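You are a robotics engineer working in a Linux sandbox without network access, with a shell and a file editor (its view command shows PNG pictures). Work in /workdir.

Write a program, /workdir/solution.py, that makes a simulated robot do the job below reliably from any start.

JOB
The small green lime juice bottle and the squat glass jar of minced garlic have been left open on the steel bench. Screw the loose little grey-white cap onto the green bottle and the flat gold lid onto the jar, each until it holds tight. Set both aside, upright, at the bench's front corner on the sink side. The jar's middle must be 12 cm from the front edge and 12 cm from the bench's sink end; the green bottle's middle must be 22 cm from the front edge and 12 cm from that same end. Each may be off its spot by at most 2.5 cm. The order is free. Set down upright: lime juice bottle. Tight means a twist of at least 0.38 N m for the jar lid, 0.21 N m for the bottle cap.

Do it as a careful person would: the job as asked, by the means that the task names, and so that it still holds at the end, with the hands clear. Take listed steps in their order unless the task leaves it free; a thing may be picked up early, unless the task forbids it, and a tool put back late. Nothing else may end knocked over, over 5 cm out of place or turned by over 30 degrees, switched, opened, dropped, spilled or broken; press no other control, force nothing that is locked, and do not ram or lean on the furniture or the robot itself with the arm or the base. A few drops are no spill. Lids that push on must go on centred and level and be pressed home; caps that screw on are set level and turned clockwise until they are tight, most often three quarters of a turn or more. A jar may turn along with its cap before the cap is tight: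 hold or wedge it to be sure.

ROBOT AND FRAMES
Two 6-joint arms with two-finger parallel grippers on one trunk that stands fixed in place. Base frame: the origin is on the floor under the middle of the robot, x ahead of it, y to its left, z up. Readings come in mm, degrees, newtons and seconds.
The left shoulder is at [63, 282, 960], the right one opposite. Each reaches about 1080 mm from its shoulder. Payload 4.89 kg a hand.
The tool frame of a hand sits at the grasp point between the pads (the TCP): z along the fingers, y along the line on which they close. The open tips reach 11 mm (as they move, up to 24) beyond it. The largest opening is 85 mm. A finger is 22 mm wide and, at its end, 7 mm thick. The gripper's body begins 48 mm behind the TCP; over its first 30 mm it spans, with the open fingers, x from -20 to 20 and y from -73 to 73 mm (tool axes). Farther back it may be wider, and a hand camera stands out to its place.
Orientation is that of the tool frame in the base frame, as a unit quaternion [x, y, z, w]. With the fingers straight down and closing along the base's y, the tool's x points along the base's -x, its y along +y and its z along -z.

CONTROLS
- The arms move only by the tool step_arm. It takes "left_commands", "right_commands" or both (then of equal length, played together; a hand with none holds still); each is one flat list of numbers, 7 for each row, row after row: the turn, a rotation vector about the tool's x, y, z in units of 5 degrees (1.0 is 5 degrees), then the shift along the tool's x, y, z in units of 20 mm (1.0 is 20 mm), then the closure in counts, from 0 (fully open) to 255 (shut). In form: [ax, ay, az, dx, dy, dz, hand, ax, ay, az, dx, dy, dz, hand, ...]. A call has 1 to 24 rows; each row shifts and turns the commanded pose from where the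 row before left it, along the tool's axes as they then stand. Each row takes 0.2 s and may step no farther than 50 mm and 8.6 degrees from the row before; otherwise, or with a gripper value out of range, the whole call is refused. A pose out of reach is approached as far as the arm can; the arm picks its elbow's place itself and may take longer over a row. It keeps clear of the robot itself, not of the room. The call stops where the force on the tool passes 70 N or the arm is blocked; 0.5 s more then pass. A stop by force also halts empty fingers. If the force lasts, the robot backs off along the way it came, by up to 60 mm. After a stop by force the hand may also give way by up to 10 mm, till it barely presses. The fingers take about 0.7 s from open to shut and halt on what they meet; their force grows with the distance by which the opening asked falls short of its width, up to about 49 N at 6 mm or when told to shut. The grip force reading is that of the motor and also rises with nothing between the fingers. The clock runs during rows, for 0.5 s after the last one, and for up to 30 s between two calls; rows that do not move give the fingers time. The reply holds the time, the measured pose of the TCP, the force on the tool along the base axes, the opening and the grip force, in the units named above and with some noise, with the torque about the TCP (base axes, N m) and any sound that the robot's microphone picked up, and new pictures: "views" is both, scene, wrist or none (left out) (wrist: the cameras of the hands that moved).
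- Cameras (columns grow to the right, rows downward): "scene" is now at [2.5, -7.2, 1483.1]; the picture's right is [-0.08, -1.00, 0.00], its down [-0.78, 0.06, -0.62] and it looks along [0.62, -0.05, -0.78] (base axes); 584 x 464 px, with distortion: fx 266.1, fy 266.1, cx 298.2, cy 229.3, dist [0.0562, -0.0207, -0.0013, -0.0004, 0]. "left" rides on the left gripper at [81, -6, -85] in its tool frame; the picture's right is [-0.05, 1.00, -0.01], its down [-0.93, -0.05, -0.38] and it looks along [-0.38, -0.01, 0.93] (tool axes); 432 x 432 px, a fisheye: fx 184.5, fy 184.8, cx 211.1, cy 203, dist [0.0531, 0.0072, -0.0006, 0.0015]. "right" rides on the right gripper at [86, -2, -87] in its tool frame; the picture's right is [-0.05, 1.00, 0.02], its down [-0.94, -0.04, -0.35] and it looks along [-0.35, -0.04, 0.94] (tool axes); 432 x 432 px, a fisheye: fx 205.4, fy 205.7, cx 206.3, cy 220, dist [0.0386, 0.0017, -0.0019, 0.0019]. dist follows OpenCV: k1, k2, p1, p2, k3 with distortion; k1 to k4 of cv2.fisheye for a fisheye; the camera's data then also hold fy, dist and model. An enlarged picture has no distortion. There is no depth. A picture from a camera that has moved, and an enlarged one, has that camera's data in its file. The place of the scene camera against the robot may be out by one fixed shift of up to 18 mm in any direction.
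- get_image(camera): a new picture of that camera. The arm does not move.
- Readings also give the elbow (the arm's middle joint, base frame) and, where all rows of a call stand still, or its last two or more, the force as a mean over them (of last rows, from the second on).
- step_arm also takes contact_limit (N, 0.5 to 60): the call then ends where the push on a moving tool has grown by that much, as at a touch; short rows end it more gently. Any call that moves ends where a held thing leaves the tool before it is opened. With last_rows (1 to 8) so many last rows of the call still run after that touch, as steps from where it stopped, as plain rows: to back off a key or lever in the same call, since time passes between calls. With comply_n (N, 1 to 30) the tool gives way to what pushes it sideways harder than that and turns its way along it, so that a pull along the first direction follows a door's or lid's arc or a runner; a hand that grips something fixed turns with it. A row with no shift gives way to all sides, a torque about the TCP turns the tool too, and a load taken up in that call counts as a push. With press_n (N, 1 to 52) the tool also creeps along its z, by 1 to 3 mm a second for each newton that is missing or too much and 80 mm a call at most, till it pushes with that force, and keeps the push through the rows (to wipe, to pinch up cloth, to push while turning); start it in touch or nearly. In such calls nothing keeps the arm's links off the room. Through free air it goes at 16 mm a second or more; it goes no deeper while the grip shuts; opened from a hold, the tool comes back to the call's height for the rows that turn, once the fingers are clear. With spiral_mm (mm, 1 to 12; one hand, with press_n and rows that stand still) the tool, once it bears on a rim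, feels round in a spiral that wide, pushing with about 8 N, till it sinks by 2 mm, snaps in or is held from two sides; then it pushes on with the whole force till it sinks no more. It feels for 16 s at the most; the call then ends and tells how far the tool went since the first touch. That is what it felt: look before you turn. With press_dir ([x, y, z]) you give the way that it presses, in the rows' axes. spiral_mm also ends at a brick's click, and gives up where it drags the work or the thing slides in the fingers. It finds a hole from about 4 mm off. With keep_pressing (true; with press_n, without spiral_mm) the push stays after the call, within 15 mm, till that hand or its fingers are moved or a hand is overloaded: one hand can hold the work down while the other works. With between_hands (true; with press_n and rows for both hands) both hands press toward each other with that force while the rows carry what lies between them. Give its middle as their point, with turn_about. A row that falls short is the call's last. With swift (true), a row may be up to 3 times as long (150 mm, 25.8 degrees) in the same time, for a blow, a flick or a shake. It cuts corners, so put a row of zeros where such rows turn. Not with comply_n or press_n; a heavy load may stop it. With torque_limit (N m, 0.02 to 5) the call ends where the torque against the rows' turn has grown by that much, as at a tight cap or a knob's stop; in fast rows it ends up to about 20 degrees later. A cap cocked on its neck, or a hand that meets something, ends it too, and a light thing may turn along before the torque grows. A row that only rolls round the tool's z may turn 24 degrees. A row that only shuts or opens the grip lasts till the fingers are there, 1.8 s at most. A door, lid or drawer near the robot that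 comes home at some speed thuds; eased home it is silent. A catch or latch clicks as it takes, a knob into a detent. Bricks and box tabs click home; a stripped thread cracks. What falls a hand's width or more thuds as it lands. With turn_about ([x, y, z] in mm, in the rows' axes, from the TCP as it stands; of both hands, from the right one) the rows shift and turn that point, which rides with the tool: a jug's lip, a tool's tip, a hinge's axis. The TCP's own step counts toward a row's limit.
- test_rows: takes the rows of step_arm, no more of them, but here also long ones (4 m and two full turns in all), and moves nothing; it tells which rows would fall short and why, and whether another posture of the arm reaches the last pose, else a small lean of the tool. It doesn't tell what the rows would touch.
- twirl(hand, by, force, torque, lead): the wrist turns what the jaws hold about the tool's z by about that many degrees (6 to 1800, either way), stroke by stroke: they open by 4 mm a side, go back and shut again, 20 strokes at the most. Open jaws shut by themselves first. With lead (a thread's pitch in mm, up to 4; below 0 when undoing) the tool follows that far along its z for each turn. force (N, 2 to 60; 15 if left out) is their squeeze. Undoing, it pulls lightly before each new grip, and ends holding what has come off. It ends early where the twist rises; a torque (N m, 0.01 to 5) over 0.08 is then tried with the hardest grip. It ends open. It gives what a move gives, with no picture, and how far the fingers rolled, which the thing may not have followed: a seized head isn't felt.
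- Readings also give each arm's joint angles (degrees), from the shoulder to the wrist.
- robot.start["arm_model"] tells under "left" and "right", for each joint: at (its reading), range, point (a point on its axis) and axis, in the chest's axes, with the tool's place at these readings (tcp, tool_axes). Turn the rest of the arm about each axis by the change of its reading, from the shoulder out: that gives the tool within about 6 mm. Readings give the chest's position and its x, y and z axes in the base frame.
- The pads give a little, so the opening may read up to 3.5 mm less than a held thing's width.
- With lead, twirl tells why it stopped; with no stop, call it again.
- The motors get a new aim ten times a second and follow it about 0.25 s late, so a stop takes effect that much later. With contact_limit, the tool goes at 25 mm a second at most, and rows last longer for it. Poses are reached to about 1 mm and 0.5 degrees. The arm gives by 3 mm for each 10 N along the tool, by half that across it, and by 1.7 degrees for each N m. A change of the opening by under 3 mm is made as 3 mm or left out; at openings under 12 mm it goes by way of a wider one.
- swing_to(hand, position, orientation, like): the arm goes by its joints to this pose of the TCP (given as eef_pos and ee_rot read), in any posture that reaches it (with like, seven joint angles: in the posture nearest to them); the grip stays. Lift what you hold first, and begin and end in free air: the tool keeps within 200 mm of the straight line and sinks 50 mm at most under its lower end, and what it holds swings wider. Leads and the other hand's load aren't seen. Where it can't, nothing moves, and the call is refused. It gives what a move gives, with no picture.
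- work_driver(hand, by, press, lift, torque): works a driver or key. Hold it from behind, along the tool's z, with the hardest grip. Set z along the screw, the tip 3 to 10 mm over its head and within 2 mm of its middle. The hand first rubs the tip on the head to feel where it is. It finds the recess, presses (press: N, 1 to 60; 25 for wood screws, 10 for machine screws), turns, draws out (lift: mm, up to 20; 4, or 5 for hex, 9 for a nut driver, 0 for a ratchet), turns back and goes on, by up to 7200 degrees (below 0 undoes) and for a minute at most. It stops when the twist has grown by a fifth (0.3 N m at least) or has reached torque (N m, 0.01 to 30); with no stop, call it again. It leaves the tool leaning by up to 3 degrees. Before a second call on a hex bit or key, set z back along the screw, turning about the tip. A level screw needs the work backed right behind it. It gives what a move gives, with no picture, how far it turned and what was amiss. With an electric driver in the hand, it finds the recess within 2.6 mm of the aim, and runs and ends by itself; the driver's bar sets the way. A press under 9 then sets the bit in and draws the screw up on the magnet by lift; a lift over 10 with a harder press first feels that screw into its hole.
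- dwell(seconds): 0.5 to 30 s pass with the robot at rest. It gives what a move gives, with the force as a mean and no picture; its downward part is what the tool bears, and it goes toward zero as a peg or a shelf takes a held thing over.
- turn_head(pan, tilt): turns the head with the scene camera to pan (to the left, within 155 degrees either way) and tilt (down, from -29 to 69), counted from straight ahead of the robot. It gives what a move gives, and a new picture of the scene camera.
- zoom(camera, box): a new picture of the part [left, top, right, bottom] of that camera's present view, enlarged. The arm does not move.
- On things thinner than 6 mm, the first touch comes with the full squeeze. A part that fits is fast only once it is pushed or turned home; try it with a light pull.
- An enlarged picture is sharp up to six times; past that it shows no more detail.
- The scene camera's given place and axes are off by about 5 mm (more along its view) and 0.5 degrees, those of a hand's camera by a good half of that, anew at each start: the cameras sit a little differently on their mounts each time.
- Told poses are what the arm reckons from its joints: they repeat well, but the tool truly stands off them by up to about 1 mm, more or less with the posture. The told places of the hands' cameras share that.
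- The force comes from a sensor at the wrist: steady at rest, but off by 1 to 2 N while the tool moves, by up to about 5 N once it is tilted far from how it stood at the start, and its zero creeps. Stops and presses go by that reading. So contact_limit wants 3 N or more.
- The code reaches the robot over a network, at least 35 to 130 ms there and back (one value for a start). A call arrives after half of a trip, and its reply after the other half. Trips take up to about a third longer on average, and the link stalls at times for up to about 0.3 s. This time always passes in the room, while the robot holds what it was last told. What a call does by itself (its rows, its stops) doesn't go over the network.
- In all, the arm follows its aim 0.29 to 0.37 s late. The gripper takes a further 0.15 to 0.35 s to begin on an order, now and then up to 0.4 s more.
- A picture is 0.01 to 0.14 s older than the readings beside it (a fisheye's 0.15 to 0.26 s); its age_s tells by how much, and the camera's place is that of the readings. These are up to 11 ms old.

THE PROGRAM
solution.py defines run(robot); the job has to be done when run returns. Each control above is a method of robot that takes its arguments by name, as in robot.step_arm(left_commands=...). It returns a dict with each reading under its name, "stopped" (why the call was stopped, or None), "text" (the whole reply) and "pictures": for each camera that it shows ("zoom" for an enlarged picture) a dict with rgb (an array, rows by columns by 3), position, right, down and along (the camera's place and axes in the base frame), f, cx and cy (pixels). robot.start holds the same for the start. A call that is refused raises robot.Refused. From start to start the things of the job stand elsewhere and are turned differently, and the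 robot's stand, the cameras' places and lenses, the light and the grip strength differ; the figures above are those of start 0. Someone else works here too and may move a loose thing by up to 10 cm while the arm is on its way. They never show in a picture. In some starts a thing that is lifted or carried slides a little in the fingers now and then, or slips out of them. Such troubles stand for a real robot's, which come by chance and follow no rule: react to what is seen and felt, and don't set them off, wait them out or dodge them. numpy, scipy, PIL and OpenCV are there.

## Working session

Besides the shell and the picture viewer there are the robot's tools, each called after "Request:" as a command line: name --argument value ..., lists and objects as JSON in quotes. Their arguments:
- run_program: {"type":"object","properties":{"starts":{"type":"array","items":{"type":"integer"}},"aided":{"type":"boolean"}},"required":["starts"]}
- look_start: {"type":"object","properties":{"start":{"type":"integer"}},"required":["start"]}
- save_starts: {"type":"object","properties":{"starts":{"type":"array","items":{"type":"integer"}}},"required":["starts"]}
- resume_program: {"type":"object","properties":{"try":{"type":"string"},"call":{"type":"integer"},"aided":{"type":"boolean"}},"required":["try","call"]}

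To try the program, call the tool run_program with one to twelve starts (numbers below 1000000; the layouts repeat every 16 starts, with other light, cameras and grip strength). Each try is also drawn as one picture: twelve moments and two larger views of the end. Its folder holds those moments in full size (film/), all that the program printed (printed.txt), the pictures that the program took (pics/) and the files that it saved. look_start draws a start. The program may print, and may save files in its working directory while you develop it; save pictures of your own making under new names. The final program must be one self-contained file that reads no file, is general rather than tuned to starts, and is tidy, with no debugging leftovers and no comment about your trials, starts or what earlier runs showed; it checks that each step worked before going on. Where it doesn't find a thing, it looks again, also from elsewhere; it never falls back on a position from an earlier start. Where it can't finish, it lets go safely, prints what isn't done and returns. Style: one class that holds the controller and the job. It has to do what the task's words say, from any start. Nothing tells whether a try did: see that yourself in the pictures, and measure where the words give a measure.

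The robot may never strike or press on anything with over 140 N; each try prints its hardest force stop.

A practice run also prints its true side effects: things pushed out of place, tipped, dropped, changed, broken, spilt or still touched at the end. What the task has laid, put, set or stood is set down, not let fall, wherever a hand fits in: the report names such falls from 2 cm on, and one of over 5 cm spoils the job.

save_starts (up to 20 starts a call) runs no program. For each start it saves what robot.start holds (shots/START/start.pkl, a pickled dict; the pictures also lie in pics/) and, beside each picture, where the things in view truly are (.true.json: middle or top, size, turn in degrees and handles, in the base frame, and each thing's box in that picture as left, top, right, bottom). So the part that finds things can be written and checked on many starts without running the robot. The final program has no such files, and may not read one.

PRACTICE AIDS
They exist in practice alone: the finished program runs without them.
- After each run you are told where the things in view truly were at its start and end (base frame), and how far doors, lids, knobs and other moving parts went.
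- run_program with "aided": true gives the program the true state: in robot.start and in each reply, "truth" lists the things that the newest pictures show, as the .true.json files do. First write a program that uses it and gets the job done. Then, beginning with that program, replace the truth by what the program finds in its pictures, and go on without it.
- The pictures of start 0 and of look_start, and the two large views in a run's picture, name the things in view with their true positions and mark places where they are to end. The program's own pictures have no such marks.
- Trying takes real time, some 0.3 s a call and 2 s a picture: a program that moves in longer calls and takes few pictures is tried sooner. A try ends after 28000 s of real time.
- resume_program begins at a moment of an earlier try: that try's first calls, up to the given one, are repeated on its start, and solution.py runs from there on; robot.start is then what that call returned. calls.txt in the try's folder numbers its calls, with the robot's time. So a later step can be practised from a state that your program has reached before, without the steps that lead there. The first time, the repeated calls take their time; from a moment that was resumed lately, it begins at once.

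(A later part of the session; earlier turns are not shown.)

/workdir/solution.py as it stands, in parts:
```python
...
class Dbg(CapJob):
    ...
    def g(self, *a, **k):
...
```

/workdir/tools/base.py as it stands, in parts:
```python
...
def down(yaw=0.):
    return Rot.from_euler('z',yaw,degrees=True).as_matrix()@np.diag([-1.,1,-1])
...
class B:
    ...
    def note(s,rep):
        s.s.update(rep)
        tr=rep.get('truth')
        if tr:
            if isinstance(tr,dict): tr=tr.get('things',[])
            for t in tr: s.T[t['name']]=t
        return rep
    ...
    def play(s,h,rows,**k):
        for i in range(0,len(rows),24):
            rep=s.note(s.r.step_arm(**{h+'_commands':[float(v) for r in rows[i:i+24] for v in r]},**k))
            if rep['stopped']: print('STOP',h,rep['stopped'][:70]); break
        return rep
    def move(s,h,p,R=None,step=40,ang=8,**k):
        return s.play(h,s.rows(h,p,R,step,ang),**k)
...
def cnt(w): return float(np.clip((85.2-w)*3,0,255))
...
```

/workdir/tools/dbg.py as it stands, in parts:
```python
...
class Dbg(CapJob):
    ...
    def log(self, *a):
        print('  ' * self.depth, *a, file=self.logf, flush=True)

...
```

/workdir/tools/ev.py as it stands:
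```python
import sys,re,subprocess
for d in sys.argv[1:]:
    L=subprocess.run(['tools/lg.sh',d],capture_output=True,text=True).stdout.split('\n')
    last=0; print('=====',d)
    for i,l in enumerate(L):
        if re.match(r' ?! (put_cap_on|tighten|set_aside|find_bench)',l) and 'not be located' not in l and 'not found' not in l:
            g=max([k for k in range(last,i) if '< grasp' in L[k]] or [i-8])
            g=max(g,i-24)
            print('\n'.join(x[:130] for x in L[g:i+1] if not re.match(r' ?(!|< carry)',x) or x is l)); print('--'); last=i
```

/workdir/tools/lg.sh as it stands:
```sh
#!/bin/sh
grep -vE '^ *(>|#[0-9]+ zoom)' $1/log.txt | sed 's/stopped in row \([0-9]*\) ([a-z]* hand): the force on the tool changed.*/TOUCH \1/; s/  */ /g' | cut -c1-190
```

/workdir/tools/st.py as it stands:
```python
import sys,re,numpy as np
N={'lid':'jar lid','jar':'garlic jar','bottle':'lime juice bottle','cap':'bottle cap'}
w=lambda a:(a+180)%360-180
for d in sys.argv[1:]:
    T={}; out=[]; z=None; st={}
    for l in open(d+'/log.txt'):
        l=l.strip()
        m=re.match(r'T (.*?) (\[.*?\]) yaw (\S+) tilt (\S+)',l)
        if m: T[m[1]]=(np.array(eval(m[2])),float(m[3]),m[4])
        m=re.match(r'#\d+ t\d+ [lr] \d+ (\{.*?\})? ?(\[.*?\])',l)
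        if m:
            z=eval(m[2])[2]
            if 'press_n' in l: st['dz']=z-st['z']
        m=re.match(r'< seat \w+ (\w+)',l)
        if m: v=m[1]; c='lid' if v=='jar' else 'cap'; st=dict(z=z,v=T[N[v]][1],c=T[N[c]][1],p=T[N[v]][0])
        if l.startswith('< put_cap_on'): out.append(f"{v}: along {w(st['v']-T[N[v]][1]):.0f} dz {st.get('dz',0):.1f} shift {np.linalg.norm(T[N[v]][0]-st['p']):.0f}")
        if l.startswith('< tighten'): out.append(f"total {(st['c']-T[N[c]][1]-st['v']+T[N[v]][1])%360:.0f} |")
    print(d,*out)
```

```bash
cd /workdir && cp core.py core_v1.py; python3 tools/st.py runs/012_start*; python3 tools/ev.py runs/012_start{9,10,12} | grep -v 'T bottle cap\|T jar lid'; tools/lg.sh runs/012_start10 | grep -A75 '< hold right jar' | grep -E 'dwell|limit| T ' | cut -c1-150
```

```text
runs/012_start10 jar: along -164 dz -2.7 shift 1 total 253 | bottle: along 0 dz -2.2 shift 0 total 270 |
runs/012_start11 jar: along 0 dz -2.5 shift 0 total 270 | bottle: along 1 dz -2.8 shift 1 total 270 |
runs/012_start12 jar: along 0 dz -2.3 shift 1 total 271 | bottle: along 0 dz -2.4 shift 0 total 271 |
runs/012_start13 jar: along 0 dz -2.0 shift 1 total 272 | bottle: along 2 dz -2.1 shift 1 total 270 |
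runs/012_start14 jar: along 0 dz -2.3 shift 1 total 271 | bottle: along 0 dz -2.1 shift 0 total 270 |
runs/012_start15 jar: along 8 dz -2.2 shift 1 total 270 | bottle: along 1 dz -2.2 shift 1 total 269 |
runs/012_start4 jar: along 1 dz -2.4 shift 0 total 270 | bottle: along 0 dz -2.4 shift 0 total 270 |
runs/012_start6 jar: along -164 dz -1.7 shift 1 total 271 | bottle: along 0 dz -2.4 shift 0 total 269 |
runs/012_start8 jar: along 0 dz -2.3 shift 0 total 285 | bottle: along 1 dz -2.7 shift 1 total 271 |
runs/012_start9 jar: along 2 dz -2.5 shift 0 total 271 | bottle: along 0 dz -2.3 shift 0 total 270 |
===== runs/012_start9
 < grasp right bottle 112.72197869010643 place [617.45 -6.81] err [-1.55, 1.19]
 #223 t430 r 2 [617.9, -7.9, 1048.8] yaw 36.3 F [-0.4, -0.2, -1.7] M [0.03, -0.09, 0.0] w 25.5 
 T lime juice bottle [618.0, -9.0, 981.0] yaw -125.0 tilt 0 [936.0, 1027.0] 
 #224 t434 r 17 [760.4, -264.6, 1050.1] yaw 2.7 F [-1.8, 0.5, -1.6] M [-0.07, -0.26, 0.0] w 25.5 
 T lime juice bottle [760.0, -265.0, 982.0] yaw -158.0 tilt 0 [936.0, 1028.0] 
 #225 t436 r 4 [783.3, -324.6, 1049.4] yaw 2.9 F [-1.3, -0.4, -1.0] M [0.05, -0.19, 0.01] w 25.5 
 T lime juice bottle [783.0, -325.0, 982.0] yaw -158.0 tilt 0 [936.0, 1027.0] 
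 #226 t438 r 24 {'contact_limit': 4} [783.5, -324.5, 1031.3] yaw 2.9 F [-1.7, -0.3, 1.2] M [0.03, -0.27, 0.01] w 25.5 TOUCH 9
 T lime juice bottle [783.0, -325.0, 964.0] yaw -158.0 tilt 0 [918.0, 1009.0] 
 #227 t440 r 1 [783.6, -324.5, 1031.8] yaw 2.9 F [-1.7, -0.8, 1.1] M [0.12, -0.26, 0.01] w 44.5 
 T lime juice bottle [783.0, -317.0, 964.0] yaw -159.0 tilt 0 [918.0, 1009.0] 
 #228 t442 r 2 [783.4, -324.4, 1078.6] yaw 2.9 F [-0.4, -0.4, -0.8] M [0.07, -0.09, 0.0] w 44.8 
 < put_down right 
 < relocate right bottle place [ 783.5 -324.5] err [0.5, -7.5]
 #229 t445 r 11 [787.2, -401.1, 1078.9] yaw -82.5 F [-1.1, -0.2, 1.4] M [0.05, -0.18, 0.01] w 44.8 
 < glance right bottle True place [ 782.55 -316.62] err [-0.45, 0.38]
 < sight right bottle [ 782.55 -316.62] place [ 782.55 -316.62] err [-0.45, 0.38]
 ! set_aside RuntimeError('the bottle is off its spot')
--
===== runs/012_start10
 < grasp left bottle 111.74391484868124 place [755.94 382.91] err [-0.06, -2.09]
 #208 t379 l 2 [755.9, 382.6, 1027.3] yaw -73.2 F [0.2, 0.2, -1.8] M [-0.05, 0.03, -0.02] w 24.1 
 T lime juice bottle [756.0, 385.0, 959.0] yaw 136.0 tilt 1 [914.0, 1004.0] 
 #209 t384 l 23 [607.2, -0.2, 1026.3] yaw 5.0 F [-0.2, -0.2, -2.0] M [0.01, -0.03, 0.01] w 24.1 
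 T lime juice bottle [606.0, 1.0, 958.0] yaw -146.0 tilt 1 [914.0, 1003.0] 
 #210 t387 l 24 {'contact_limit': 4} [607.2, -0.1, 1009.5] yaw 5.0 F [-0.3, 0.1, 1.2] M [0.02, -0.04, 0.01] w 24.1 TOUCH 9
 T lime juice bottle [606.0, 1.0, 941.0] yaw -146.0 tilt 1 [897.0, 986.0] 
 #211 t388 l 1 [607.1, 0.0, 1009.5] yaw 5.0 F [-0.7, 0.1, 0.2] M [0.0, -0.1, 0.0] w 42.5 
 T lime juice bottle [605.0, 13.0, 942.0] yaw -145.0 tilt 4 [896.0, 989.0] 
 #212 t389 l 2 [607.0, 0.0, 1057.7] yaw 5.0 F [0.0, -0.3, -0.9] M [0.03, 0.0, -0.01] w 42.5 
 T lime juice bottle [605.0, 16.0, 941.0] yaw -145.0 tilt 0 [897.0, 985.0] 
 < put_down left 
 < relocate left bottle place [607.2 -0.1] err [2.2, -16.1]
 #213 t391 l 6 [657.1, 60.0, 1057.5] yaw 52.5 F [-0.7, -0.4, -0.5] M [0.03, -0.11, 0.0] w 42.5 
 < glance left bottle True place [604.88 14.64] err [-0.12, -1.36]
 #215 t392 l 1 [653.7, 75.9, 1057.3] yaw 53.3 F [0.0, -0.2, -0.2] M [0.02, 0.0, 0.01] w 42.5 
 < glance left bottle True place [604.37 15.64] err [-0.63, -0.36]
 < sight left bottle [604.37 15.64] place [604.37 15.64] err [-0.63, -0.36]
 ! tighten RuntimeError('the bottle is not where it can be held')
--
===== runs/012_start12
 < sight right jar [735.05 21.54] place [735.05 21.54] err [-0.95, 1.54]
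 #34 t74 r 1 [692.8, 86.6, 1097.4] yaw 123.2 F [0.0, 0.0, -0.3] M [0.01, -0.02, -0.02] w 37.6 
 #35 t76 r 9 [734.7, 21.8, 1097.7] yaw 53.3 F [-0.7, 0.3, 0.0] M [-0.03, -0.11, 0.01] w 37.6 
 #36 t77 r 2 [734.6, 22.0, 1027.1] yaw 52.9 F [-0.3, 0.2, 0.1] M [-0.01, -0.04, -0.02] w 37.6 
 T garlic jar [696.0, 68.0, 962.0] yaw 173.0 tilt 0 [937.0, 988.0] 
 #37 t81 r 17 {'contact_limit': 4} [735.0, 22.3, 992.6] yaw 52.9 F [-0.3, -0.3, 0.1] M [0.04, -0.06, 0.01] w 37.6 
 T garlic jar [681.0, 86.0, 962.0] yaw 173.0 tilt 0 [937.0, 988.0] 
 ! put_cap_on RuntimeError('the fingers felt nothing')
--
 < grasp left jar 29.40000000000009 place [681.42 86.76] err [0.42, -0.24]
 #96 t187 l 2 [681.1, 86.4, 986.3] yaw -48.3 F [0.1, 0.3, -1.7] M [-0.06, 0.02, -0.03] w 64.4 
 T garlic jar [681.0, 87.0, 981.0] yaw 173.0 tilt 0 [956.0, 1006.0] 
 #97 t190 l 7 [623.1, -1.0, 989.4] yaw 3.9 F [0.1, 1.6, 6.5] M [-0.13, 0.09, -0.04] w 56.0 
 T garlic jar [621.0, -1.0, 962.0] yaw -142.0 tilt 0 [937.0, 988.0] 
 #98 t191 l 1 [623.1, -0.5, 989.5] yaw 3.2 F [-0.5, -0.1, 13.8] M [-0.08, -0.13, 0.03] w 56.0 
 T garlic jar [621.0, 0.0, 962.0] yaw -143.0 tilt 0 [937.0, 988.0] 
 ! tighten RuntimeError('the left hand fell short of its goal')
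--
 < grasp right jar 29.100000000000023 place [620.06 0.29] err [-0.94, 1.29]
 #142 t269 r 2 [620.3, 0.1, 986.3] yaw 36.8 F [-0.8, -0.3, 1.9] M [0.04, -0.07, -0.01] w 57.6 stopped in row 2 (right hand): the h
 ! set_aside RuntimeError('the jar slipped out of the fingers')
--
 #101 t205 l 14 {'contact_limit': 4} [606.2, 0.6, 958.7] yaw 22.5 F [-0.3, 0.2, 0.1] M [-0.03, -0.05, 0.0] w 70.6 
 #102 dwell ('l', [-0.4, -0.1, 0.1], [0.01, -0.06, 0.01]) ('r', [-1.6, -0.9, -3.2], [-0.05, -0.42, 0.07]) 
 T garlic jar [607.0, 0.0, 921.0] yaw -1.0 tilt 0 [897.0, 945.0] 
 #104 t214 l 24 {'torque_limit': 0.38} [606.5, -0.4, 959.3] yaw -7.1 F [0.4, -0.5, -0.3] M [-0.06, 0.04, 0.04] w 55.4 stopped in row 21 (left hand): t
 T jar lid [607.0, 0.0, 943.0] yaw 37.0 tilt 0 [938.0, 949.0] 
 #106 dwell ('l', [0.6, 0.0, -0.5], [-0.08, 0.07, 0.13]) ('r', [-1.1, 0.1, -2.8], [-0.06, -0.4, -0.17]) 
 #108 dwell ('l', [0.0, -0.3, -0.4], [-0.02, -0.01, 0.34]) ('r', [-1.0, -0.4, -2.9], [-0.05, -0.38, -0.32]) 
 #110 dwell ('l', [-0.1, 0.3, -0.2], [-0.08, -0.03, 0.38]) ('r', [-1.3, -0.6, -2.6], [-0.04, -0.34, -0.37]) 
 #112 dwell ('l', [-0.4, -0.1, 0.1], [-0.02, -0.06, 0.42]) ('r', [-0.8, -0.5, -2.5], [-0.04, -0.32, -0.4]) 
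 #114 dwell ('l', [-0.3, 0.4, 0.1], [-0.08, -0.04, 0.43]) ('r', [-1.0, -0.7, -2.7], [-0.05, -0.35, -0.38]) 
 #116 dwell ('l', [-0.6, 0.2, -0.3], [-0.07, -0.1, 0.45]) ('r', [-0.9, -0.4, -2.7], [-0.05, -0.33, -0.43]) 
 #118 dwell ('l', [-0.5, 0.2, -0.8], [-0.08, -0.06, 0.47]) ('r', [-1.0, -0.5, -2.9], [-0.04, -0.37, -0.45]) 
 #120 dwell ('l', [-0.4, -0.3, -0.4], [-0.02, -0.04, 0.49]) ('r', [-1.0, -0.6, -2.8], [-0.05, -0.36, -0.43]) 
 #122 dwell ('l', [-0.1, 0.0, -0.3], [-0.06, 0.01, 0.51]) ('r', [-0.7, -0.5, -2.6], [-0.04, -0.33, -0.48]) 
 #124 dwell ('l', [-0.3, -0.2, -0.1], [-0.03, -0.03, 0.52]) ('r', [-0.9, -0.5, -2.7], [-0.05, -0.35, -0.5]) 
 #126 dwell ('l', [0.1, -0.5, 0.1], [0.03, 0.03, 0.53]) ('r', [-0.8, -0.6, -2.8], [-0.04, -0.36, -0.48]) 
 #128 dwell ('l', [0.2, -0.3, -0.4], [-0.01, 0.05, 0.56]) ('r', [-1.0, -0.5, -2.6], [-0.05, -0.33, -0.51]) 
 #130 dwell ('l', [0.5, -0.2, -0.4], [-0.02, 0.1, 0.59]) ('r', [-0.7, -0.6, -2.9], [-0.05, -0.37, -0.53]) 
 #150 t277 r 13 {'contact_limit': 4} [607.4, -0.2, 927.0] yaw 37.2 F [0.0, 0.0, 0.4] M [0.0, -0.01, 0.0] w 85.3 
 T garlic jar [608.0, -1.0, 921.0] yaw -2.0 tilt 0 [897.0, 945.0] 
 T jar lid [608.0, -1.0, 943.0] yaw 30.0 tilt 0 [938.0, 949.0] 
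```

```bash
cd /workdir && tools/lg.sh runs/012_start10 | grep -B8 -A24 '< seat left jar' | cut -c1-150; head -8 runs/012_start10/log.txt | grep ' T '; tools/lg.sh runs/012_start10 | grep -A22 '#205' | cut -c1-150;  tools/lg.sh runs/012_start9 | grep -A26 '#220' | grep 'cap\|#' | cut -c1-150; head -8 runs/012_start9/log.txt | grep ' T '
```

```text
 #62 t128 l 23 [757.2, 261.1, 973.3] yaw 87.1 F [0.5, -0.1, 0.0] M [0.01, 0.07, -0.02] w 55.1 
 T jar lid [757.0, 262.0, 958.0] yaw 169.0 tilt 0 [952.0, 963.0] 
 < cap_in_hand left lid [ 3.14 3.71 27. ] place [677.65 -7.55] err [-79.35, -269.55]
 #64 t130 l 1 [757.2, 261.1, 969.0] yaw 87.0 F [0.6, -0.2, 0.1] M [0.03, 0.08, 0.0] w 55.1 
 T jar lid [757.0, 262.0, 953.0] yaw 169.0 tilt 0 [948.0, 959.0] 
 #65 t132 l 10 {'contact_limit': 3} [757.2, 261.0, 961.7] yaw 87.0 F [0.4, 0.1, 0.2] M [-0.01, 0.07, 0.0] w 55.1 TOUCH 8
 T garlic jar [758.0, 262.0, 921.0] yaw -122.0 tilt 0 [897.0, 945.0] 
 T jar lid [757.0, 262.0, 946.0] yaw 169.0 tilt 0 [940.0, 952.0] 
 < seat left jar place [757.21 261.11] err [-0.79, -0.89]
 #66 t134 l 5 {'press_n': 10} [757.4, 260.6, 961.6] yaw 72.2 F [0.3, 0.9, 9.3] M [-0.11, 0.18, 0.05] w 55.1 
 T garlic jar [758.0, 261.0, 921.0] yaw -134.0 tilt 0 [897.0, 945.0] 
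 T jar lid [758.0, 261.0, 946.0] yaw 154.0 tilt 0 [940.0, 951.0] 
 #67 t137 l 13 {'press_n': 10, 'torque_limit': 0.15} [757.9, 260.7, 961.4] yaw -123.0 F [-0.4, 0.2, 10.4] M [-0.05, -0.11, 0.04] w 55.1 
 T garlic jar [758.0, 261.0, 921.0] yaw 51.0 tilt 0 [897.0, 945.0] 
 T jar lid [758.0, 261.0, 946.0] yaw -41.0 tilt 0 [940.0, 951.0] 
 #68 t139 l 1 [757.9, 260.8, 961.4] yaw -123.1 F [-0.4, 0.0, -1.0] M [-0.03, -0.06, -0.02] w 65.2 
 #69 t144 l 24 [757.5, 261.3, 955.6] yaw 70.8 F [-0.1, 0.8, 0.0] M [-0.13, -0.01, -0.01] w 65.2 
 #70 t145 l 2 [757.5, 261.2, 955.7] yaw 87.2 F [0.5, 0.5, 0.5] M [-0.08, 0.06, 0.01] w 65.2 
 #71 t146 l 1 [757.4, 261.4, 960.8] yaw 86.8 F [-0.1, 0.5, -0.3] M [-0.07, -0.01, -0.02] w 65.2 
 #72 t148 l 1 [757.4, 260.6, 961.3] yaw 86.8 F [0.2, 0.6, -0.2] M [-0.08, 0.03, -0.01] w 55.1 
 T garlic jar [758.0, 262.0, 921.0] yaw 51.0 tilt 0 [897.0, 945.0] 
 T jar lid [758.0, 262.0, 946.0] yaw -41.0 tilt 0 [940.0, 951.0] 
 #73 t150 l 5 {'press_n': 18} [758.2, 260.4, 961.0] yaw 72.0 F [0.5, 0.4, 18.7] M [-0.01, 0.26, 0.05] w 55.1 
 T garlic jar [759.0, 261.0, 921.0] yaw 48.0 tilt 0 [897.0, 945.0] 
 T jar lid [759.0, 261.0, 946.0] yaw -56.0 tilt 0 [940.0, 951.0] 
 #74 t154 l 13 {'press_n': 18, 'torque_limit': 0.15} [758.2, 260.2, 959.0] yaw -122.9 F [0.6, -0.3, 16.5] M [0.38, 0.27, 0.06] w 55.1 
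 T garlic jar [758.0, 261.0, 921.0] yaw 42.0 tilt 0 [897.0, 945.0] 
 T jar lid [758.0, 261.0, 943.0] yaw 110.0 tilt 0 [938.0, 949.0] 
 < start_thread left lid place [677.65 -7.55] err [-80.35, -268.55]
 #75 t155 l 1 [758.2, 260.0, 959.0] yaw -123.0 F [0.3, -0.5, -0.5] M [0.06, 0.03, 0.0] w 73.4 
 #76 t157 l 4 [756.7, 261.4, 1048.3] yaw -123.0 F [-0.1, 0.1, -0.5] M [-0.03, -0.02, -0.02] w 73.4 
 #77 t158 l 1 [758.2, 260.3, 1058.0] yaw -123.0 F [-0.3, 0.5, -0.5] M [-0.07, -0.05, -0.01] w 73.4 
 < put_cap_on jar place [757.21 261.11] err [-0.79, 0.11]
       T lime juice bottle [757.0, 385.0, 941.0] yaw 136.0 tilt 0 [897.0, 985.0] [54.0, 54.0, 88.0]
       T garlic jar [757.0, 262.0, 921.0] yaw -122.0 tilt 0 [897.0, 945.0] [65.0, 65.0, 48.0]
       T bottle cap [666.0, 439.0, 909.0] yaw -44.0 tilt 0 [897.0, 921.0] [24.0, 24.0, 24.0]
       T jar lid [678.0, -7.0, 902.0] yaw -32.0 tilt 0 [897.0, 908.0] [56.0, 56.0, 11.0]
       T lime juice bottle [810.0, 244.0, 964.0] yaw 147.0 tilt 0 [918.0, 1009.0] [57.0, 57.0, 91.0]
       T garlic jar [685.0, 189.0, 942.0] yaw -174.0 tilt 0 [918.0, 967.0] [66.0, 66.0, 49.0]
       T bottle cap [690.0, 411.0, 930.0] yaw -106.0 tilt 0 [918.0, 942.0] [26.0, 26.0, 24.0]
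       T jar lid [693.0, -64.0, 924.0] yaw -140.0 tilt 0 [918.0, 929.0] [56.0, 56.0, 11.0]
```

```bash
cd /workdir && sed -n '128,133p' runs/012_start10/calls.txt | cut -c1-200; tools/lg.sh runs/012_start10 | grep -A22 '#206' | cut -c1-150;  tools/lg.sh runs/012_start9 | grep -A26 '#221' | grep 'cap\|#' | cut -c1-150
cat tools/base.py > solution.py; cat >> solution.py <<'E'
def run(robot):
    b=B(robot); b.g={'left':255,'right':255}
    b.note(robot.get_image(camera='left'))
    for i in range(22):
        rep=b.play('left',[[0,0,.2,0,0,3/360/20,255]])
        s=[l for l in rep['text'].split('\n') if not l.startswith(('left_','right_','chest','head','t:','truth'))]
        rep=b.note(robot.dwell(seconds=.5))
        print(i,rep['left_ft_torque'][2],rep['right_ft_torque'][2],b.T['jar lid']['yaw'],b.T['garlic jar']['yaw'],b.T['jar lid']['foot_top_z'],s if i<1 or len(s)>1 else '')
        if rep['left_ft_torque'][2]>1.8: break
E
```

```text
128 238.3 s dwell
129 239.2 s step_arm
130 240.3 s dwell
131 241.8 s step_arm
132 243.3 s step_arm
133 244.6 s step_arm
 #206 t376 l 6 {'contact_limit': 4} [755.7, 382.5, 1009.4] yaw -73.2 F [-0.4, 0.3, 0.1] M [-0.07, -0.06, 0.02] w 44.3 
 #207 t378 l 1 [755.7, 382.5, 1009.4] yaw -73.2 F [-0.4, 0.2, 0.4] M [-0.04, -0.05, 0.03] w 24.1 
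 T lime juice bottle [756.0, 385.0, 941.0] yaw 136.0 tilt 1 [897.0, 986.0] 
 T bottle cap [756.0, 385.0, 986.0] yaw -139.0 tilt 1 [974.0, 998.0] 
 < grasp left bottle 111.74391484868124 place [755.94 382.91] err [-0.06, -2.09]
 #208 t379 l 2 [755.9, 382.6, 1027.3] yaw -73.2 F [0.2, 0.2, -1.8] M [-0.05, 0.03, -0.02] w 24.1 
 T lime juice bottle [756.0, 385.0, 959.0] yaw 136.0 tilt 1 [914.0, 1004.0] 
 T bottle cap [756.0, 385.0, 1003.0] yaw -139.0 tilt 1 [991.0, 1015.0] 
 #209 t384 l 23 [607.2, -0.2, 1026.3] yaw 5.0 F [-0.2, -0.2, -2.0] M [0.01, -0.03, 0.01] w 24.1 
 T lime juice bottle [606.0, 1.0, 958.0] yaw -146.0 tilt 1 [914.0, 1003.0] 
 T bottle cap [606.0, 0.0, 1002.0] yaw -61.0 tilt 1 [990.0, 1014.0] 
 < carry left 
 #210 t387 l 24 {'contact_limit': 4} [607.2, -0.1, 1009.5] yaw 5.0 F [-0.3, 0.1, 1.2] M [0.02, -0.04, 0.01] w 24.1 TOUCH 9
 T lime juice bottle [606.0, 1.0, 941.0] yaw -146.0 tilt 1 [897.0, 986.0] 
 T bottle cap [606.0, 0.0, 986.0] yaw -61.0 tilt 1 [974.0, 998.0] 
 #211 t388 l 1 [607.1, 0.0, 1009.5] yaw 5.0 F [-0.7, 0.1, 0.2] M [0.0, -0.1, 0.0] w 42.5 
 T lime juice bottle [605.0, 13.0, 942.0] yaw -145.0 tilt 4 [896.0, 989.0] 
 T bottle cap [605.0, 10.0, 987.0] yaw -60.0 tilt 4 [974.0, 1000.0] 
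 #212 t389 l 2 [607.0, 0.0, 1057.7] yaw 5.0 F [0.0, -0.3, -0.9] M [0.03, 0.0, -0.01] w 42.5 
 T lime juice bottle [605.0, 16.0, 941.0] yaw -145.0 tilt 0 [897.0, 985.0] 
 T bottle cap [605.0, 16.0, 985.0] yaw -60.0 tilt 0 [974.0, 997.0] 
 < put_down left 
 < relocate left bottle place [607.2 -0.1] err [2.2, -16.1]
 #221 t427 r 6 {'contact_limit': 4} [618.5, -7.7, 1030.9] yaw 36.3 F [-1.7, -1.3, 0.1] M [0.2, -0.27, 0.01] w 44.5 
 #222 t429 r 1 [618.4, -7.7, 1031.1] yaw 36.3 F [-1.7, -1.3, 0.8] M [0.2, -0.28, 0.01] w 25.5 
 T bottle cap [619.0, -8.0, 1008.0] yaw 160.0 tilt 0 [996.0, 1021.0] 
 #223 t430 r 2 [617.9, -7.9, 1048.8] yaw 36.3 F [-0.4, -0.2, -1.7] M [0.03, -0.09, 0.0] w 25.5 
 T bottle cap [618.0, -9.0, 1026.0] yaw 160.0 tilt 0 [1014.0, 1038.0] 
 #224 t434 r 17 [760.4, -264.6, 1050.1] yaw 2.7 F [-1.8, 0.5, -1.6] M [-0.07, -0.26, 0.0] w 25.5 
 T bottle cap [760.0, -266.0, 1027.0] yaw 126.0 tilt 0 [1015.0, 1039.0] 
 #225 t436 r 4 [783.3, -324.6, 1049.4] yaw 2.9 F [-1.3, -0.4, -1.0] M [0.05, -0.19, 0.01] w 25.5 
 T bottle cap [783.0, -325.0, 1027.0] yaw 126.0 tilt 0 [1014.0, 1039.0] 
 #226 t438 r 24 {'contact_limit': 4} [783.5, -324.5, 1031.3] yaw 2.9 F [-1.7, -0.3, 1.2] M [0.03, -0.27, 0.01] w 25.5 TOUCH 9
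 T bottle cap [783.0, -325.0, 1009.0] yaw 126.0 tilt 0 [996.0, 1021.0] 
 #227 t440 r 1 [783.6, -324.5, 1031.8] yaw 2.9 F [-1.7, -0.8, 1.1] M [0.12, -0.26, 0.01] w 44.5 
 T bottle cap [783.0, -317.0, 1008.0] yaw 125.0 tilt 0 [996.0, 1021.0] 
 #228 t442 r 2 [783.4, -324.4, 1078.6] yaw 2.9 F [-0.4, -0.4, -0.8] M [0.07, -0.09, 0.0] w 44.8 
 #229 t445 r 11 [787.2, -401.1, 1078.9] yaw -82.5 F [-1.1, -0.2, 1.4] M [0.05, -0.18, 0.01] w 44.8 
```

Request:
resume_program --try "012_start10" --call 130 --aided true

```text
start 10: the program ran to its end; ended at 274 s after 35 calls; force stops 0; side effects: garlic jar is still touched; garlic jar/cap is still touched; picture: runs/013_start10/film.png
truly, at the start (base frame, mm): lime juice bottle middle [757.0, 385.0, 941.0], turned 136.0 degrees; garlic jar middle [757.0, 262.0, 921.0], turned -122.0 degrees; packing bench top [937.0, 460.0, 897.0], turned -86.0 degrees; bottle cap middle [666.0, 439.0, 909.0], turned -44.0 degrees; jar lid middle [678.0, -7.0, 902.0], turned -32.0 degrees
truly, at the end (base frame, mm): lime juice bottle middle [757.0, 385.0, 941.0], turned 136.0 degrees; garlic jar middle [607.0, 0.0, 921.0], turned -5.0 degrees; jar lid middle [607.0, 0.0, 943.0], turned 15.0 degrees; stirring paddle middle [819.0, 52.0, 902.0], turned -102.0 degrees; top supply cabinet drawer middle [854.0, -48.0, 750.0], slid to 0.0 (shut 0.0, open 475.0); watermelon middle [986.0, -39.0, 976.0], turned -86.0 degrees; second supply cabinet drawer middle [854.0, -48.0, 612.0], slid to 0.0 (shut 0.0, open 475.0); sponge middle [977.0, -199.0, 913.0]; bottle cap middle [666.0, 439.0, 909.0], turned -44.0 degrees
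truly, parts that move: top supply cabinet drawer slides from 0 (shut) to 475 (open) mm: 0 at the start, 0 to 0 on the way, 0 at the end; second supply cabinet drawer slides from 0 (shut) to 475 (open) mm: 0 at the start, 0 to 0 on the way, 0 at the end; returned clamshell lid turns from 0 (shut) to 150 (open) degrees: -0 at the start, -0 to -0 on the way, -0 at the end
0 0.6 -0.58 28.0 -2.0 [938.0, 949.0] ["left joints allow a turn about the tool's z of: [180.0, -160.0]"]
1 0.63 -0.59 27.0 -2.0 [938.0, 949.0] 
2 0.64 -0.65 26.0 -2.0 [938.0, 949.0] 
3 0.68 -0.64 26.0 -2.0 [938.0, 949.0] 
4 0.68 -0.65 25.0 -2.0 [938.0, 949.0] 
5 0.71 -0.64 24.0 -2.0 [938.0, 949.0] 
6 0.72 -0.67 23.0 -2.0 [937.0, 949.0] 
7 0.71 -0.65 22.0 -2.0 [937.0, 949.0] 
8 0.71 -0.68 20.0 -2.0 [937.0, 949.0] 
9 0.69 -0.66 20.0 -2.0 [937.0, 949.0] 
10 0.72 -0.66 19.0 -2.0 [937.0, 949.0] 
11 0.85 -0.82 18.0 -3.0 [937.0, 949.0] 
12 1.1 -1.06 17.0 -3.0 [937.0, 949.0] 
13 1.37 -1.34 17.0 -4.0 [937.0, 949.0] 
14 1.6 -1.6 16.0 -4.0 [937.0, 949.0] 
15 1.78 -1.72 16.0 -4.0 [937.0, 949.0] 
16 2.08 -2.04 15.0 -5.0 [937.0, 949.0]
```

```bash
cd /workdir && cat > tools/rel.py <<'E'
import sys,re,numpy as np
for d in sys.argv[1:]:
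    T={}; out=[]; W={'l':85,'r':85}; op=None
    for l in open(d+'/log.txt'):
        l=l.strip()
        m=re.match(r'#(\d+) t\d+ ([lr]) .* w (\S+)',l)
        if m:
            w=float(m[3]); op=(m[1],m[2],W[m[2]],w) if w>W[m[2]]+1 else None; W[m[2]]=w
        elif l.startswith('#'): op=None
        m=re.match(r'T (.*?) (\[.*?\]) yaw (\S+) tilt (\S+)',l)
        if m:
            p=np.array(eval(m[2]))
            if op and np.linalg.norm(p-T[m[1]])>1.9: out.append(f'{op} {m[1]} {p-T[m[1]]}')
            if float(m[4])>1: out.append(f'tilt {m[1]} {m[4]}')
            T[m[1]]=p
    print(d,*out)
E
python3 tools/rel.py runs/01[012]_start*; tools/lg.sh runs/012_start8 | grep -B6 -A8 'the held thing' | grep -v '!' | cut -c1-150
```

```text
runs/010_start0
runs/011_start1 ('59', 'r', 50.8, 69.2) jar lid [ 2. -3. -5.] tilt lime juice bottle 5 tilt bottle cap 5 tilt lime juice bottle 5 tilt bottle cap 5 tilt bottle cap 5 ('297', 'l', 23.2, 40.7) lime juice bottle [-4.  0. -2.] ('297', 'l', 23.2, 40.7) bottle cap [-7.  1. -1.]
runs/011_start2
runs/011_start3
runs/011_start4 tilt lime juice bottle 2 tilt bottle cap 2 tilt lime juice bottle 31 tilt bottle cap 31 ('238', 'l', 0.0, 18.1) lime juice bottle [ 9. 24. -5.] ('238', 'l', 0.0, 18.1) bottle cap [17. 44.  1.]
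runs/011_start5
runs/011_start6
runs/011_start7 ('208', 'l', 24.8, 42.8) bottle cap [-1.  2.  0.] tilt lime juice bottle 32 tilt bottle cap 32 ('246', 'r', 0.0, 18.0) lime juice bottle [-4.  4.  0.] tilt lime juice bottle 26 ('246', 'r', 0.0, 18.0) bottle cap [-6.  6.  2.] tilt bottle cap 26 tilt lime juice bottle 2 tilt bottle cap 2
runs/011_start8 ('153', 'l', 24.5, 42.5) bottle cap [ 2.  1. -5.] tilt lime juice bottle 101 tilt bottle cap 101 tilt bottle cap 101
runs/012_start10 ('211', 'l', 24.1, 42.5) lime juice bottle [-1. 12.  1.] tilt lime juice bottle 4 ('211', 'l', 24.1, 42.5) bottle cap [-1. 10.  1.] tilt bottle cap 4 ('229', 'l', 24.1, 42.1) lime juice bottle [0. 4. 0.] ('229', 'l', 24.1, 42.1) bottle cap [0. 4. 0.]
runs/012_start11
runs/012_start12
runs/012_start13 tilt garlic jar 6 tilt jar lid 6
runs/012_start14
runs/012_start15
runs/012_start4
runs/012_start6
runs/012_start8 tilt lime juice bottle 5 tilt bottle cap 5 tilt lime juice bottle 6 tilt bottle cap 6
runs/012_start9 ('186', 'l', 25.5, 44.0) lime juice bottle [ 1. -8.  0.] ('186', 'l', 25.5, 44.0) bottle cap [ 0. -8.  0.] ('227', 'r', 25.5, 44.5) lime juice bottle [0. 8. 0.] ('227', 'r', 25.5, 44.5) bottle cap [ 0.  8. -1.]
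 T lime juice bottle [591.0, -2.0, 953.0] yaw 49.0 tilt 0 [909.0, 997.0] 
 T bottle cap [591.0, -2.0, 997.0] yaw -18.0 tilt 0 [985.0, 1008.0] 
 < grasp right bottle 113.1219134685191 place [590.73 -1.87] err [-0.27, 0.13]
 #267 t496 r 2 [591.1, -2.4, 1040.0] yaw 38.3 F [0.0, -0.1, 0.5] M [0.02, 0.01, 0.0] w 18.0 
 T lime juice bottle [594.0, -6.0, 955.0] yaw 50.0 tilt 5 [908.0, 1002.0] 
 T bottle cap [597.0, -5.0, 998.0] yaw -18.0 tilt 5 [985.0, 1012.0] 
 #268 t497 r 21 [591.2, -2.4, 1039.9] yaw 38.3 F [0.0, -0.1, 0.4] M [0.02, 0.01, 0.01] w 0.0 stopped in row 1 (right hand): the held thing left the to
 T lime juice bottle [600.0, -13.0, 953.0] yaw 59.0 tilt 0 [909.0, 997.0] 
 T bottle cap [600.0, -13.0, 997.0] yaw -8.0 tilt 0 [985.0, 1008.0] 
 #269 t499 r 1 [591.2, -2.4, 1039.8] yaw 38.3 F [0.2, -0.1, 0.3] M [0.01, 0.03, 0.01] w 18.0 
 #270 t500 r 1 [590.6, -2.6, 1068.7] yaw 38.3 F [0.3, 0.2, 0.5] M [-0.04, 0.05, 0.01] w 18.0 
 #271 t503 r 12 [429.6, -482.8, 1229.0] yaw -0.0 F [0.1, 0.6, 0.7] M [-0.08, 0.01, 0.0] w 85.3 
--
 #280 t517 r 6 {'contact_limit': 4} [600.2, -13.4, 1021.0] yaw 87.0 F [0.1, 0.0, 0.8] M [0.01, 0.03, 0.02] w 44.3 
 #281 t519 r 1 [600.2, -13.4, 1021.2] yaw 87.0 F [0.1, 0.0, 0.6] M [-0.02, -0.03, 0.02] w 24.8 
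 < grasp right bottle 112.1219134685191 place [600.3 -13.94] err [0.3, -0.94]
 #282 t520 r 2 [600.2, -13.9, 1040.0] yaw 87.0 F [0.3, 0.2, 0.5] M [-0.03, 0.03, 0.02] w 17.6 
 T lime juice bottle [601.0, -18.0, 955.0] yaw 58.0 tilt 6 [907.0, 1002.0] 
 T bottle cap [601.0, -22.0, 998.0] yaw -9.0 tilt 6 [985.0, 1011.0] 
 #283 t520 r 21 [600.4, -14.1, 1039.8] yaw 87.0 F [0.4, 0.5, 0.6] M [-0.07, 0.05, 0.02] w 0.0 stopped in row 1 (right hand): the held thing left the t
 T lime juice bottle [602.0, -17.0, 953.0] yaw 60.0 tilt 0 [909.0, 997.0] 
 T bottle cap [602.0, -17.0, 997.0] yaw -7.0 tilt 0 [985.0, 1008.0] 
 #284 t522 r 1 [600.4, -13.8, 1039.7] yaw 87.0 F [0.2, 0.7, 0.5] M [-0.08, 0.03, 0.01] w 18.0 
 #285 t523 r 1 [600.2, -13.8, 1069.2] yaw 87.0 F [0.1, -0.2, 0.1] M [0.02, 0.02, 0.0] w 18.0 
 #286 t526 r 12 [429.7, -482.7, 1229.6] yaw 0.1 F [0.0, 0.1, 0.5] M [-0.01, 0.02, 0.02] w 85.3 
```

```bash
cd /workdir && tools/lg.sh runs/012_start13 | grep -B8 -A8 'tilt 6' | cut -c1-150 | grep -v 'jar lid'; tools/lg.sh runs/012_start10 | grep -B3 '#206' | cut -c1-150
cat tools/base.py > solution.py; cat >> solution.py <<'E'
def run(robot):
    b=B(robot); h='left'; b.g[h]=cnt(44)
    b.note(robot.get_image(camera='left'))
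    R=down(-73)
    for grip in [0,21.5]:
        for over in [7,9.5,12,14,17,20]:
            out=[]
            for k in range(2):
                c=np.array(b.T['bottle cap']['centre']); top=b.T['bottle cap']['foot_top_z'][1]
                z=997.5-over+23.7
                b.move(h,[c[0],c[1],z],down(-73+37*k))
                b.grip(h,cnt(grip)); w=b.s['left_grip_width'],b.s['left_grip_force']; t=b.T['bottle cap']['tilt']
                b.move(h,[c[0],c[1],z+18],step=10)
                b.move(h,[c[0],c[1],z-8],step=2.5,contact_limit=4)
                p=np.array(b.T['lime juice bottle']['centre'])
                b.grip(h,cnt(46))
                out.append((w,t,(np.array(b.T['lime juice bottle']['centre'])-p).tolist()))
            print('R',grip,over,out)
E
```

```text
 #73 t141 r 1 [602.2, -185.7, 1032.8] yaw -58.7 F [0.1, 0.0, -0.1] M [0.0, 0.04, -0.01] w 84.5 
 #74 t144 r 11 [561.0, -118.7, 1033.0] yaw 31.2 F [0.4, -0.2, 0.3] M [0.04, 0.07, 0.0] w 84.5 
 #75 t145 r 2 [561.5, -118.4, 966.3] yaw 31.2 F [0.3, -0.1, 0.1] M [0.03, 0.06, 0.01] w 84.5 
 < confirm right jar place [ 561.03 -118.74] err [0.03, 0.26]
 #77 t148 r 13 {'contact_limit': 4} [561.2, -118.3, 902.8] yaw 31.2 F [-0.1, 0.2, -0.2] M [-0.03, -0.01, -0.01] w 84.5 
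 #78 t150 r 1 [561.2, -118.4, 902.8] yaw 31.2 F [-0.1, -0.2, 0.0] M [0.03, -0.01, 0.0] w 58.8 
 < grasp right jar 30.021937868372788 place [ 561.03 -118.74] err [0.03, 0.26]
 #79 t151 r 2 [560.9, -118.8, 921.6] yaw 31.2 F [0.1, 0.4, -0.4] M [-0.06, 0.03, -0.01] w 59.3 
 T garlic jar [561.0, -121.0, 896.0] yaw -105.0 tilt 6 [871.0, 922.0] 
 #80 t154 r 6 [605.3, -39.7, 921.6] yaw -6.0 F [0.4, -0.8, 2.1] M [-0.07, 0.04, 0.0] w 50.7 
 T garlic jar [602.0, -39.0, 894.0] yaw -141.0 tilt 0 [872.0, 916.0] 
 < carry right 
 #81 t155 r 16 {'contact_limit': 4} [605.2, -39.4, 921.6] yaw -6.0 F [-0.4, -0.5, 0.5] M [-0.02, -0.04, -0.01] w 50.7 TOUCH 3
 #82 t156 r 1 [605.2, -40.0, 921.6] yaw -6.0 F [0.1, 0.0, -0.1] M [-0.01, 0.01, -0.01] w 68.9 
 T garlic jar [602.0, -40.0, 894.0] yaw -140.0 tilt 0 [872.0, 916.0] 
 #203 t373 l 3 [756.1, 382.4, 1058.1] yaw -73.1 F [0.0, 0.0, -0.4] M [-0.02, -0.01, 0.0] w 44.3 
 #204 t374 l 1 [755.3, 382.5, 1038.8] yaw -73.2 F [0.2, 0.4, 0.3] M [-0.07, 0.03, -0.01] w 44.3 
 < confirm left bottle place [755.94 382.91] err [-1.06, -2.09]
 #206 t376 l 6 {'contact_limit': 4} [755.7, 382.5, 1009.4] yaw -73.2 F [-0.4, 0.3, 0.1] M [-0.07, -0.06, 0.02] w 44.3 
```

Request:
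resume_program --try "012_start10" --call 206 --aided true

```text
start 10: the program ran to its end; ended at 576 s after 121 calls; force stops 0; side effects: the hand isn't clear of lime juice/cap; picture: runs/014_start10/film.png
truly, at the start (base frame, mm): lime juice bottle middle [757.0, 385.0, 941.0], turned 136.0 degrees; garlic jar middle [757.0, 262.0, 921.0], turned -122.0 degrees; packing bench top [937.0, 460.0, 897.0], turned -86.0 degrees; bottle cap middle [666.0, 439.0, 909.0], turned -44.0 degrees; jar lid middle [678.0, -7.0, 902.0], turned -32.0 degrees
truly, at the end (base frame, mm): lime juice bottle middle [798.0, 402.0, 941.0], turned 121.0 degrees; garlic jar middle [681.0, -267.0, 921.0], turned -34.0 degrees; packing bench top [937.0, 460.0, 897.0], turned -86.0 degrees; bottle cap middle [798.0, 402.0, 985.0], turned -143.0 degrees; strawberry middle [864.0, 450.0, 916.0], turned -23.0 degrees; returned clamshell lid middle [898.0, 485.0, 966.0], turned to -0.0 degrees (shut 0.0, open 150.0); strawberry middle [897.0, 430.0, 916.0], turned 160.0 degrees; mouldy strawberry middle [867.0, 484.0, 914.0], turned 154.0 degrees; returned clamshell middle [898.0, 485.0, 923.0], turned -111.0 degrees; strawberry middle [924.0, 480.0, 916.0], turned -21.0 degrees; strawberry middle [900.0, 539.0, 916.0], turned -21.0 degrees; strawberry middle [929.0, 519.0, 916.0], turned 157.0 degrees; strawberry middle [1051.0, 482.0, 916.0], turned -166.0 degrees; strawberry middle [1068.0, 446.0, 916.0], turned -7.0 degrees; strawberry middle [1074.0, 402.0, 915.0], turned 22.0 degrees; colander middle [1010.0, 212.0, 959.0], turned -120.0 degrees
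truly, parts that move: top supply cabinet drawer slides from 0 (shut) to 475 (open) mm: 0 at the start, 0 to 0 on the way, 0 at the end; second supply cabinet drawer slides from 0 (shut) to 475 (open) mm: 0 at the start, 0 to 0 on the way, 0 at the end; returned clamshell lid turns from 0 (shut) to 150 (open) degrees: -0 at the start, -0 to -0 on the way, -0 at the end
.0, 0.0, 0.0]), ((24.1, 82.1), 1, [0.0, -1.0, 0.0])]
STOP left stopped in row 10 (left hand): the force on the tool changed by as muc
STOP left stopped in row 9 (left hand): the force on the tool changed by as much
R 0 12 [((24.1, 82.0), 0, [0.0, 0.0, 0.0]), ((24.1, 82.0), 0, [-1.0, -1.0, 0.0])]
STOP left stopped in row 10 (left hand): the force on the tool changed by as muc
STOP left stopped in row 11 (left hand): the force on the tool changed by as muc
R 0 14 [((24.1, 81.4), 0, [0.0, 0.0, 0.0]), ((24.1, 81.7), 0, [0.0, 0.0, 0.0])]
STOP left stopped in row 10 (left hand): the force on the tool changed by as muc
STOP left stopped in row 10 (left hand): the force on the tool changed by as muc
R 0 17 [((24.1, 81.3), 0, [0.0, 0.0, 0.0]), ((24.1, 82.0), 0, [0.0, 0.0, 0.0])]
STOP left stopped in row 10 (left hand): the force on the tool changed by as muc
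STOP left stopped in row 10 (left hand): the force on the tool changed by as muc
R 0 20 [((24.1, 81.7), 0, [-1.0, 0.0, 0.0]), ((24.1, 81.7), 0, [0.0, 0.0, 0.0])]
STOP left stopped in row 10 (left hand): the force on the tool changed by as muc
STOP left stopped in row 10 (left hand): the force on the tool changed by as muc
R 21.5 7 [((24.1, 13.4), 0, [0.0, 0.0, 0.0]), ((24.1, 13.9), 0, [0.0, 0.0, 0.0])]
STOP left stopped in row 10 (left hand): the force on the tool changed by as muc
STOP left stopped in row 9 (left hand): the force on the tool changed by as much
R 21.5 9.5 [((24.1, 17.8), 0, [0.0, 0.0, 0.0]), ((24.1, 15.7), 0, [0.0, 0.0, 0.0])]
STOP left stopped in row 10 (left hand): the force on the tool changed by as muc
STOP left stopped in row 10 (left hand): the force on the tool changed by as muc
R 21.5 12 [((24.1, 16.8), 0, [14.0, 4.0, 1.0]), ((24.1, 17.5), 2, [9.0, 12.0, 1.0])]
STOP left stopped in row 9 (left hand): the force on the tool changed by as much
STOP left stopped in row 10 (left hand): the force on the tool changed by as muc
R 21.5 14 [((26.3, 29.3), 10, [5.0, 2.0, -2.0]), ((24.5, 13.6), 2, [1.0, 1.0, -1.0])]
STOP left stopped in row 10 (left hand): the force on the tool changed by as muc
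STOP left stopped in row 10 (left hand): the force on the tool changed by as muc
R 21.5 17 [((24.1, 15.9), 0, [0.0, 0.0, 0.0]), ((24.1, 15.9), 0, [0.0, 0.0, 0.0])]
STOP left stopped in row 10 (left hand): the force on the tool changed by as muc
STOP left stopped in row 10 (left hand): the force on the tool changed by as muc
R 21.5 20 [((24.1, 16.9), 0, [-1.0, 0.0, 0.0]), ((24.1, 15.6), 0, [0.0, 0.0, 0.0])]
```

```bash
cd /workdir && grep '^R' runs/014_start10/printed.txt
```

```text
R 0 7 [((24.1, 81.5), 0, [0.0, 0.0, 0.0]), ((24.1, 81.1), 1, [0.0, 0.0, 0.0])]
R 0 9.5 [((24.1, 81.8), 0, [0.0, 0.0, 0.0]), ((24.1, 82.1), 1, [0.0, -1.0, 0.0])]
R 0 12 [((24.1, 82.0), 0, [0.0, 0.0, 0.0]), ((24.1, 82.0), 0, [-1.0, -1.0, 0.0])]
R 0 14 [((24.1, 81.4), 0, [0.0, 0.0, 0.0]), ((24.1, 81.7), 0, [0.0, 0.0, 0.0])]
R 0 17 [((24.1, 81.3), 0, [0.0, 0.0, 0.0]), ((24.1, 82.0), 0, [0.0, 0.0, 0.0])]
R 0 20 [((24.1, 81.7), 0, [-1.0, 0.0, 0.0]), ((24.1, 81.7), 0, [0.0, 0.0, 0.0])]
R 21.5 7 [((24.1, 13.4), 0, [0.0, 0.0, 0.0]), ((24.1, 13.9), 0, [0.0, 0.0, 0.0])]
R 21.5 9.5 [((24.1, 17.8), 0, [0.0, 0.0, 0.0]), ((24.1, 15.7), 0, [0.0, 0.0, 0.0])]
R 21.5 12 [((24.1, 16.8), 0, [14.0, 4.0, 1.0]), ((24.1, 17.5), 2, [9.0, 12.0, 1.0])]
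R 21.5 14 [((26.3, 29.3), 10, [5.0, 2.0, -2.0]), ((24.5, 13.6), 2, [1.0, 1.0, -1.0])]
R 21.5 17 [((24.1, 15.9), 0, [0.0, 0.0, 0.0]), ((24.1, 15.9), 0, [0.0, 0.0, 0.0])]
R 21.5 20 [((24.1, 16.9), 0, [-1.0, 0.0, 0.0]), ((24.1, 15.6), 0, [0.0, 0.0, 0.0])]
```

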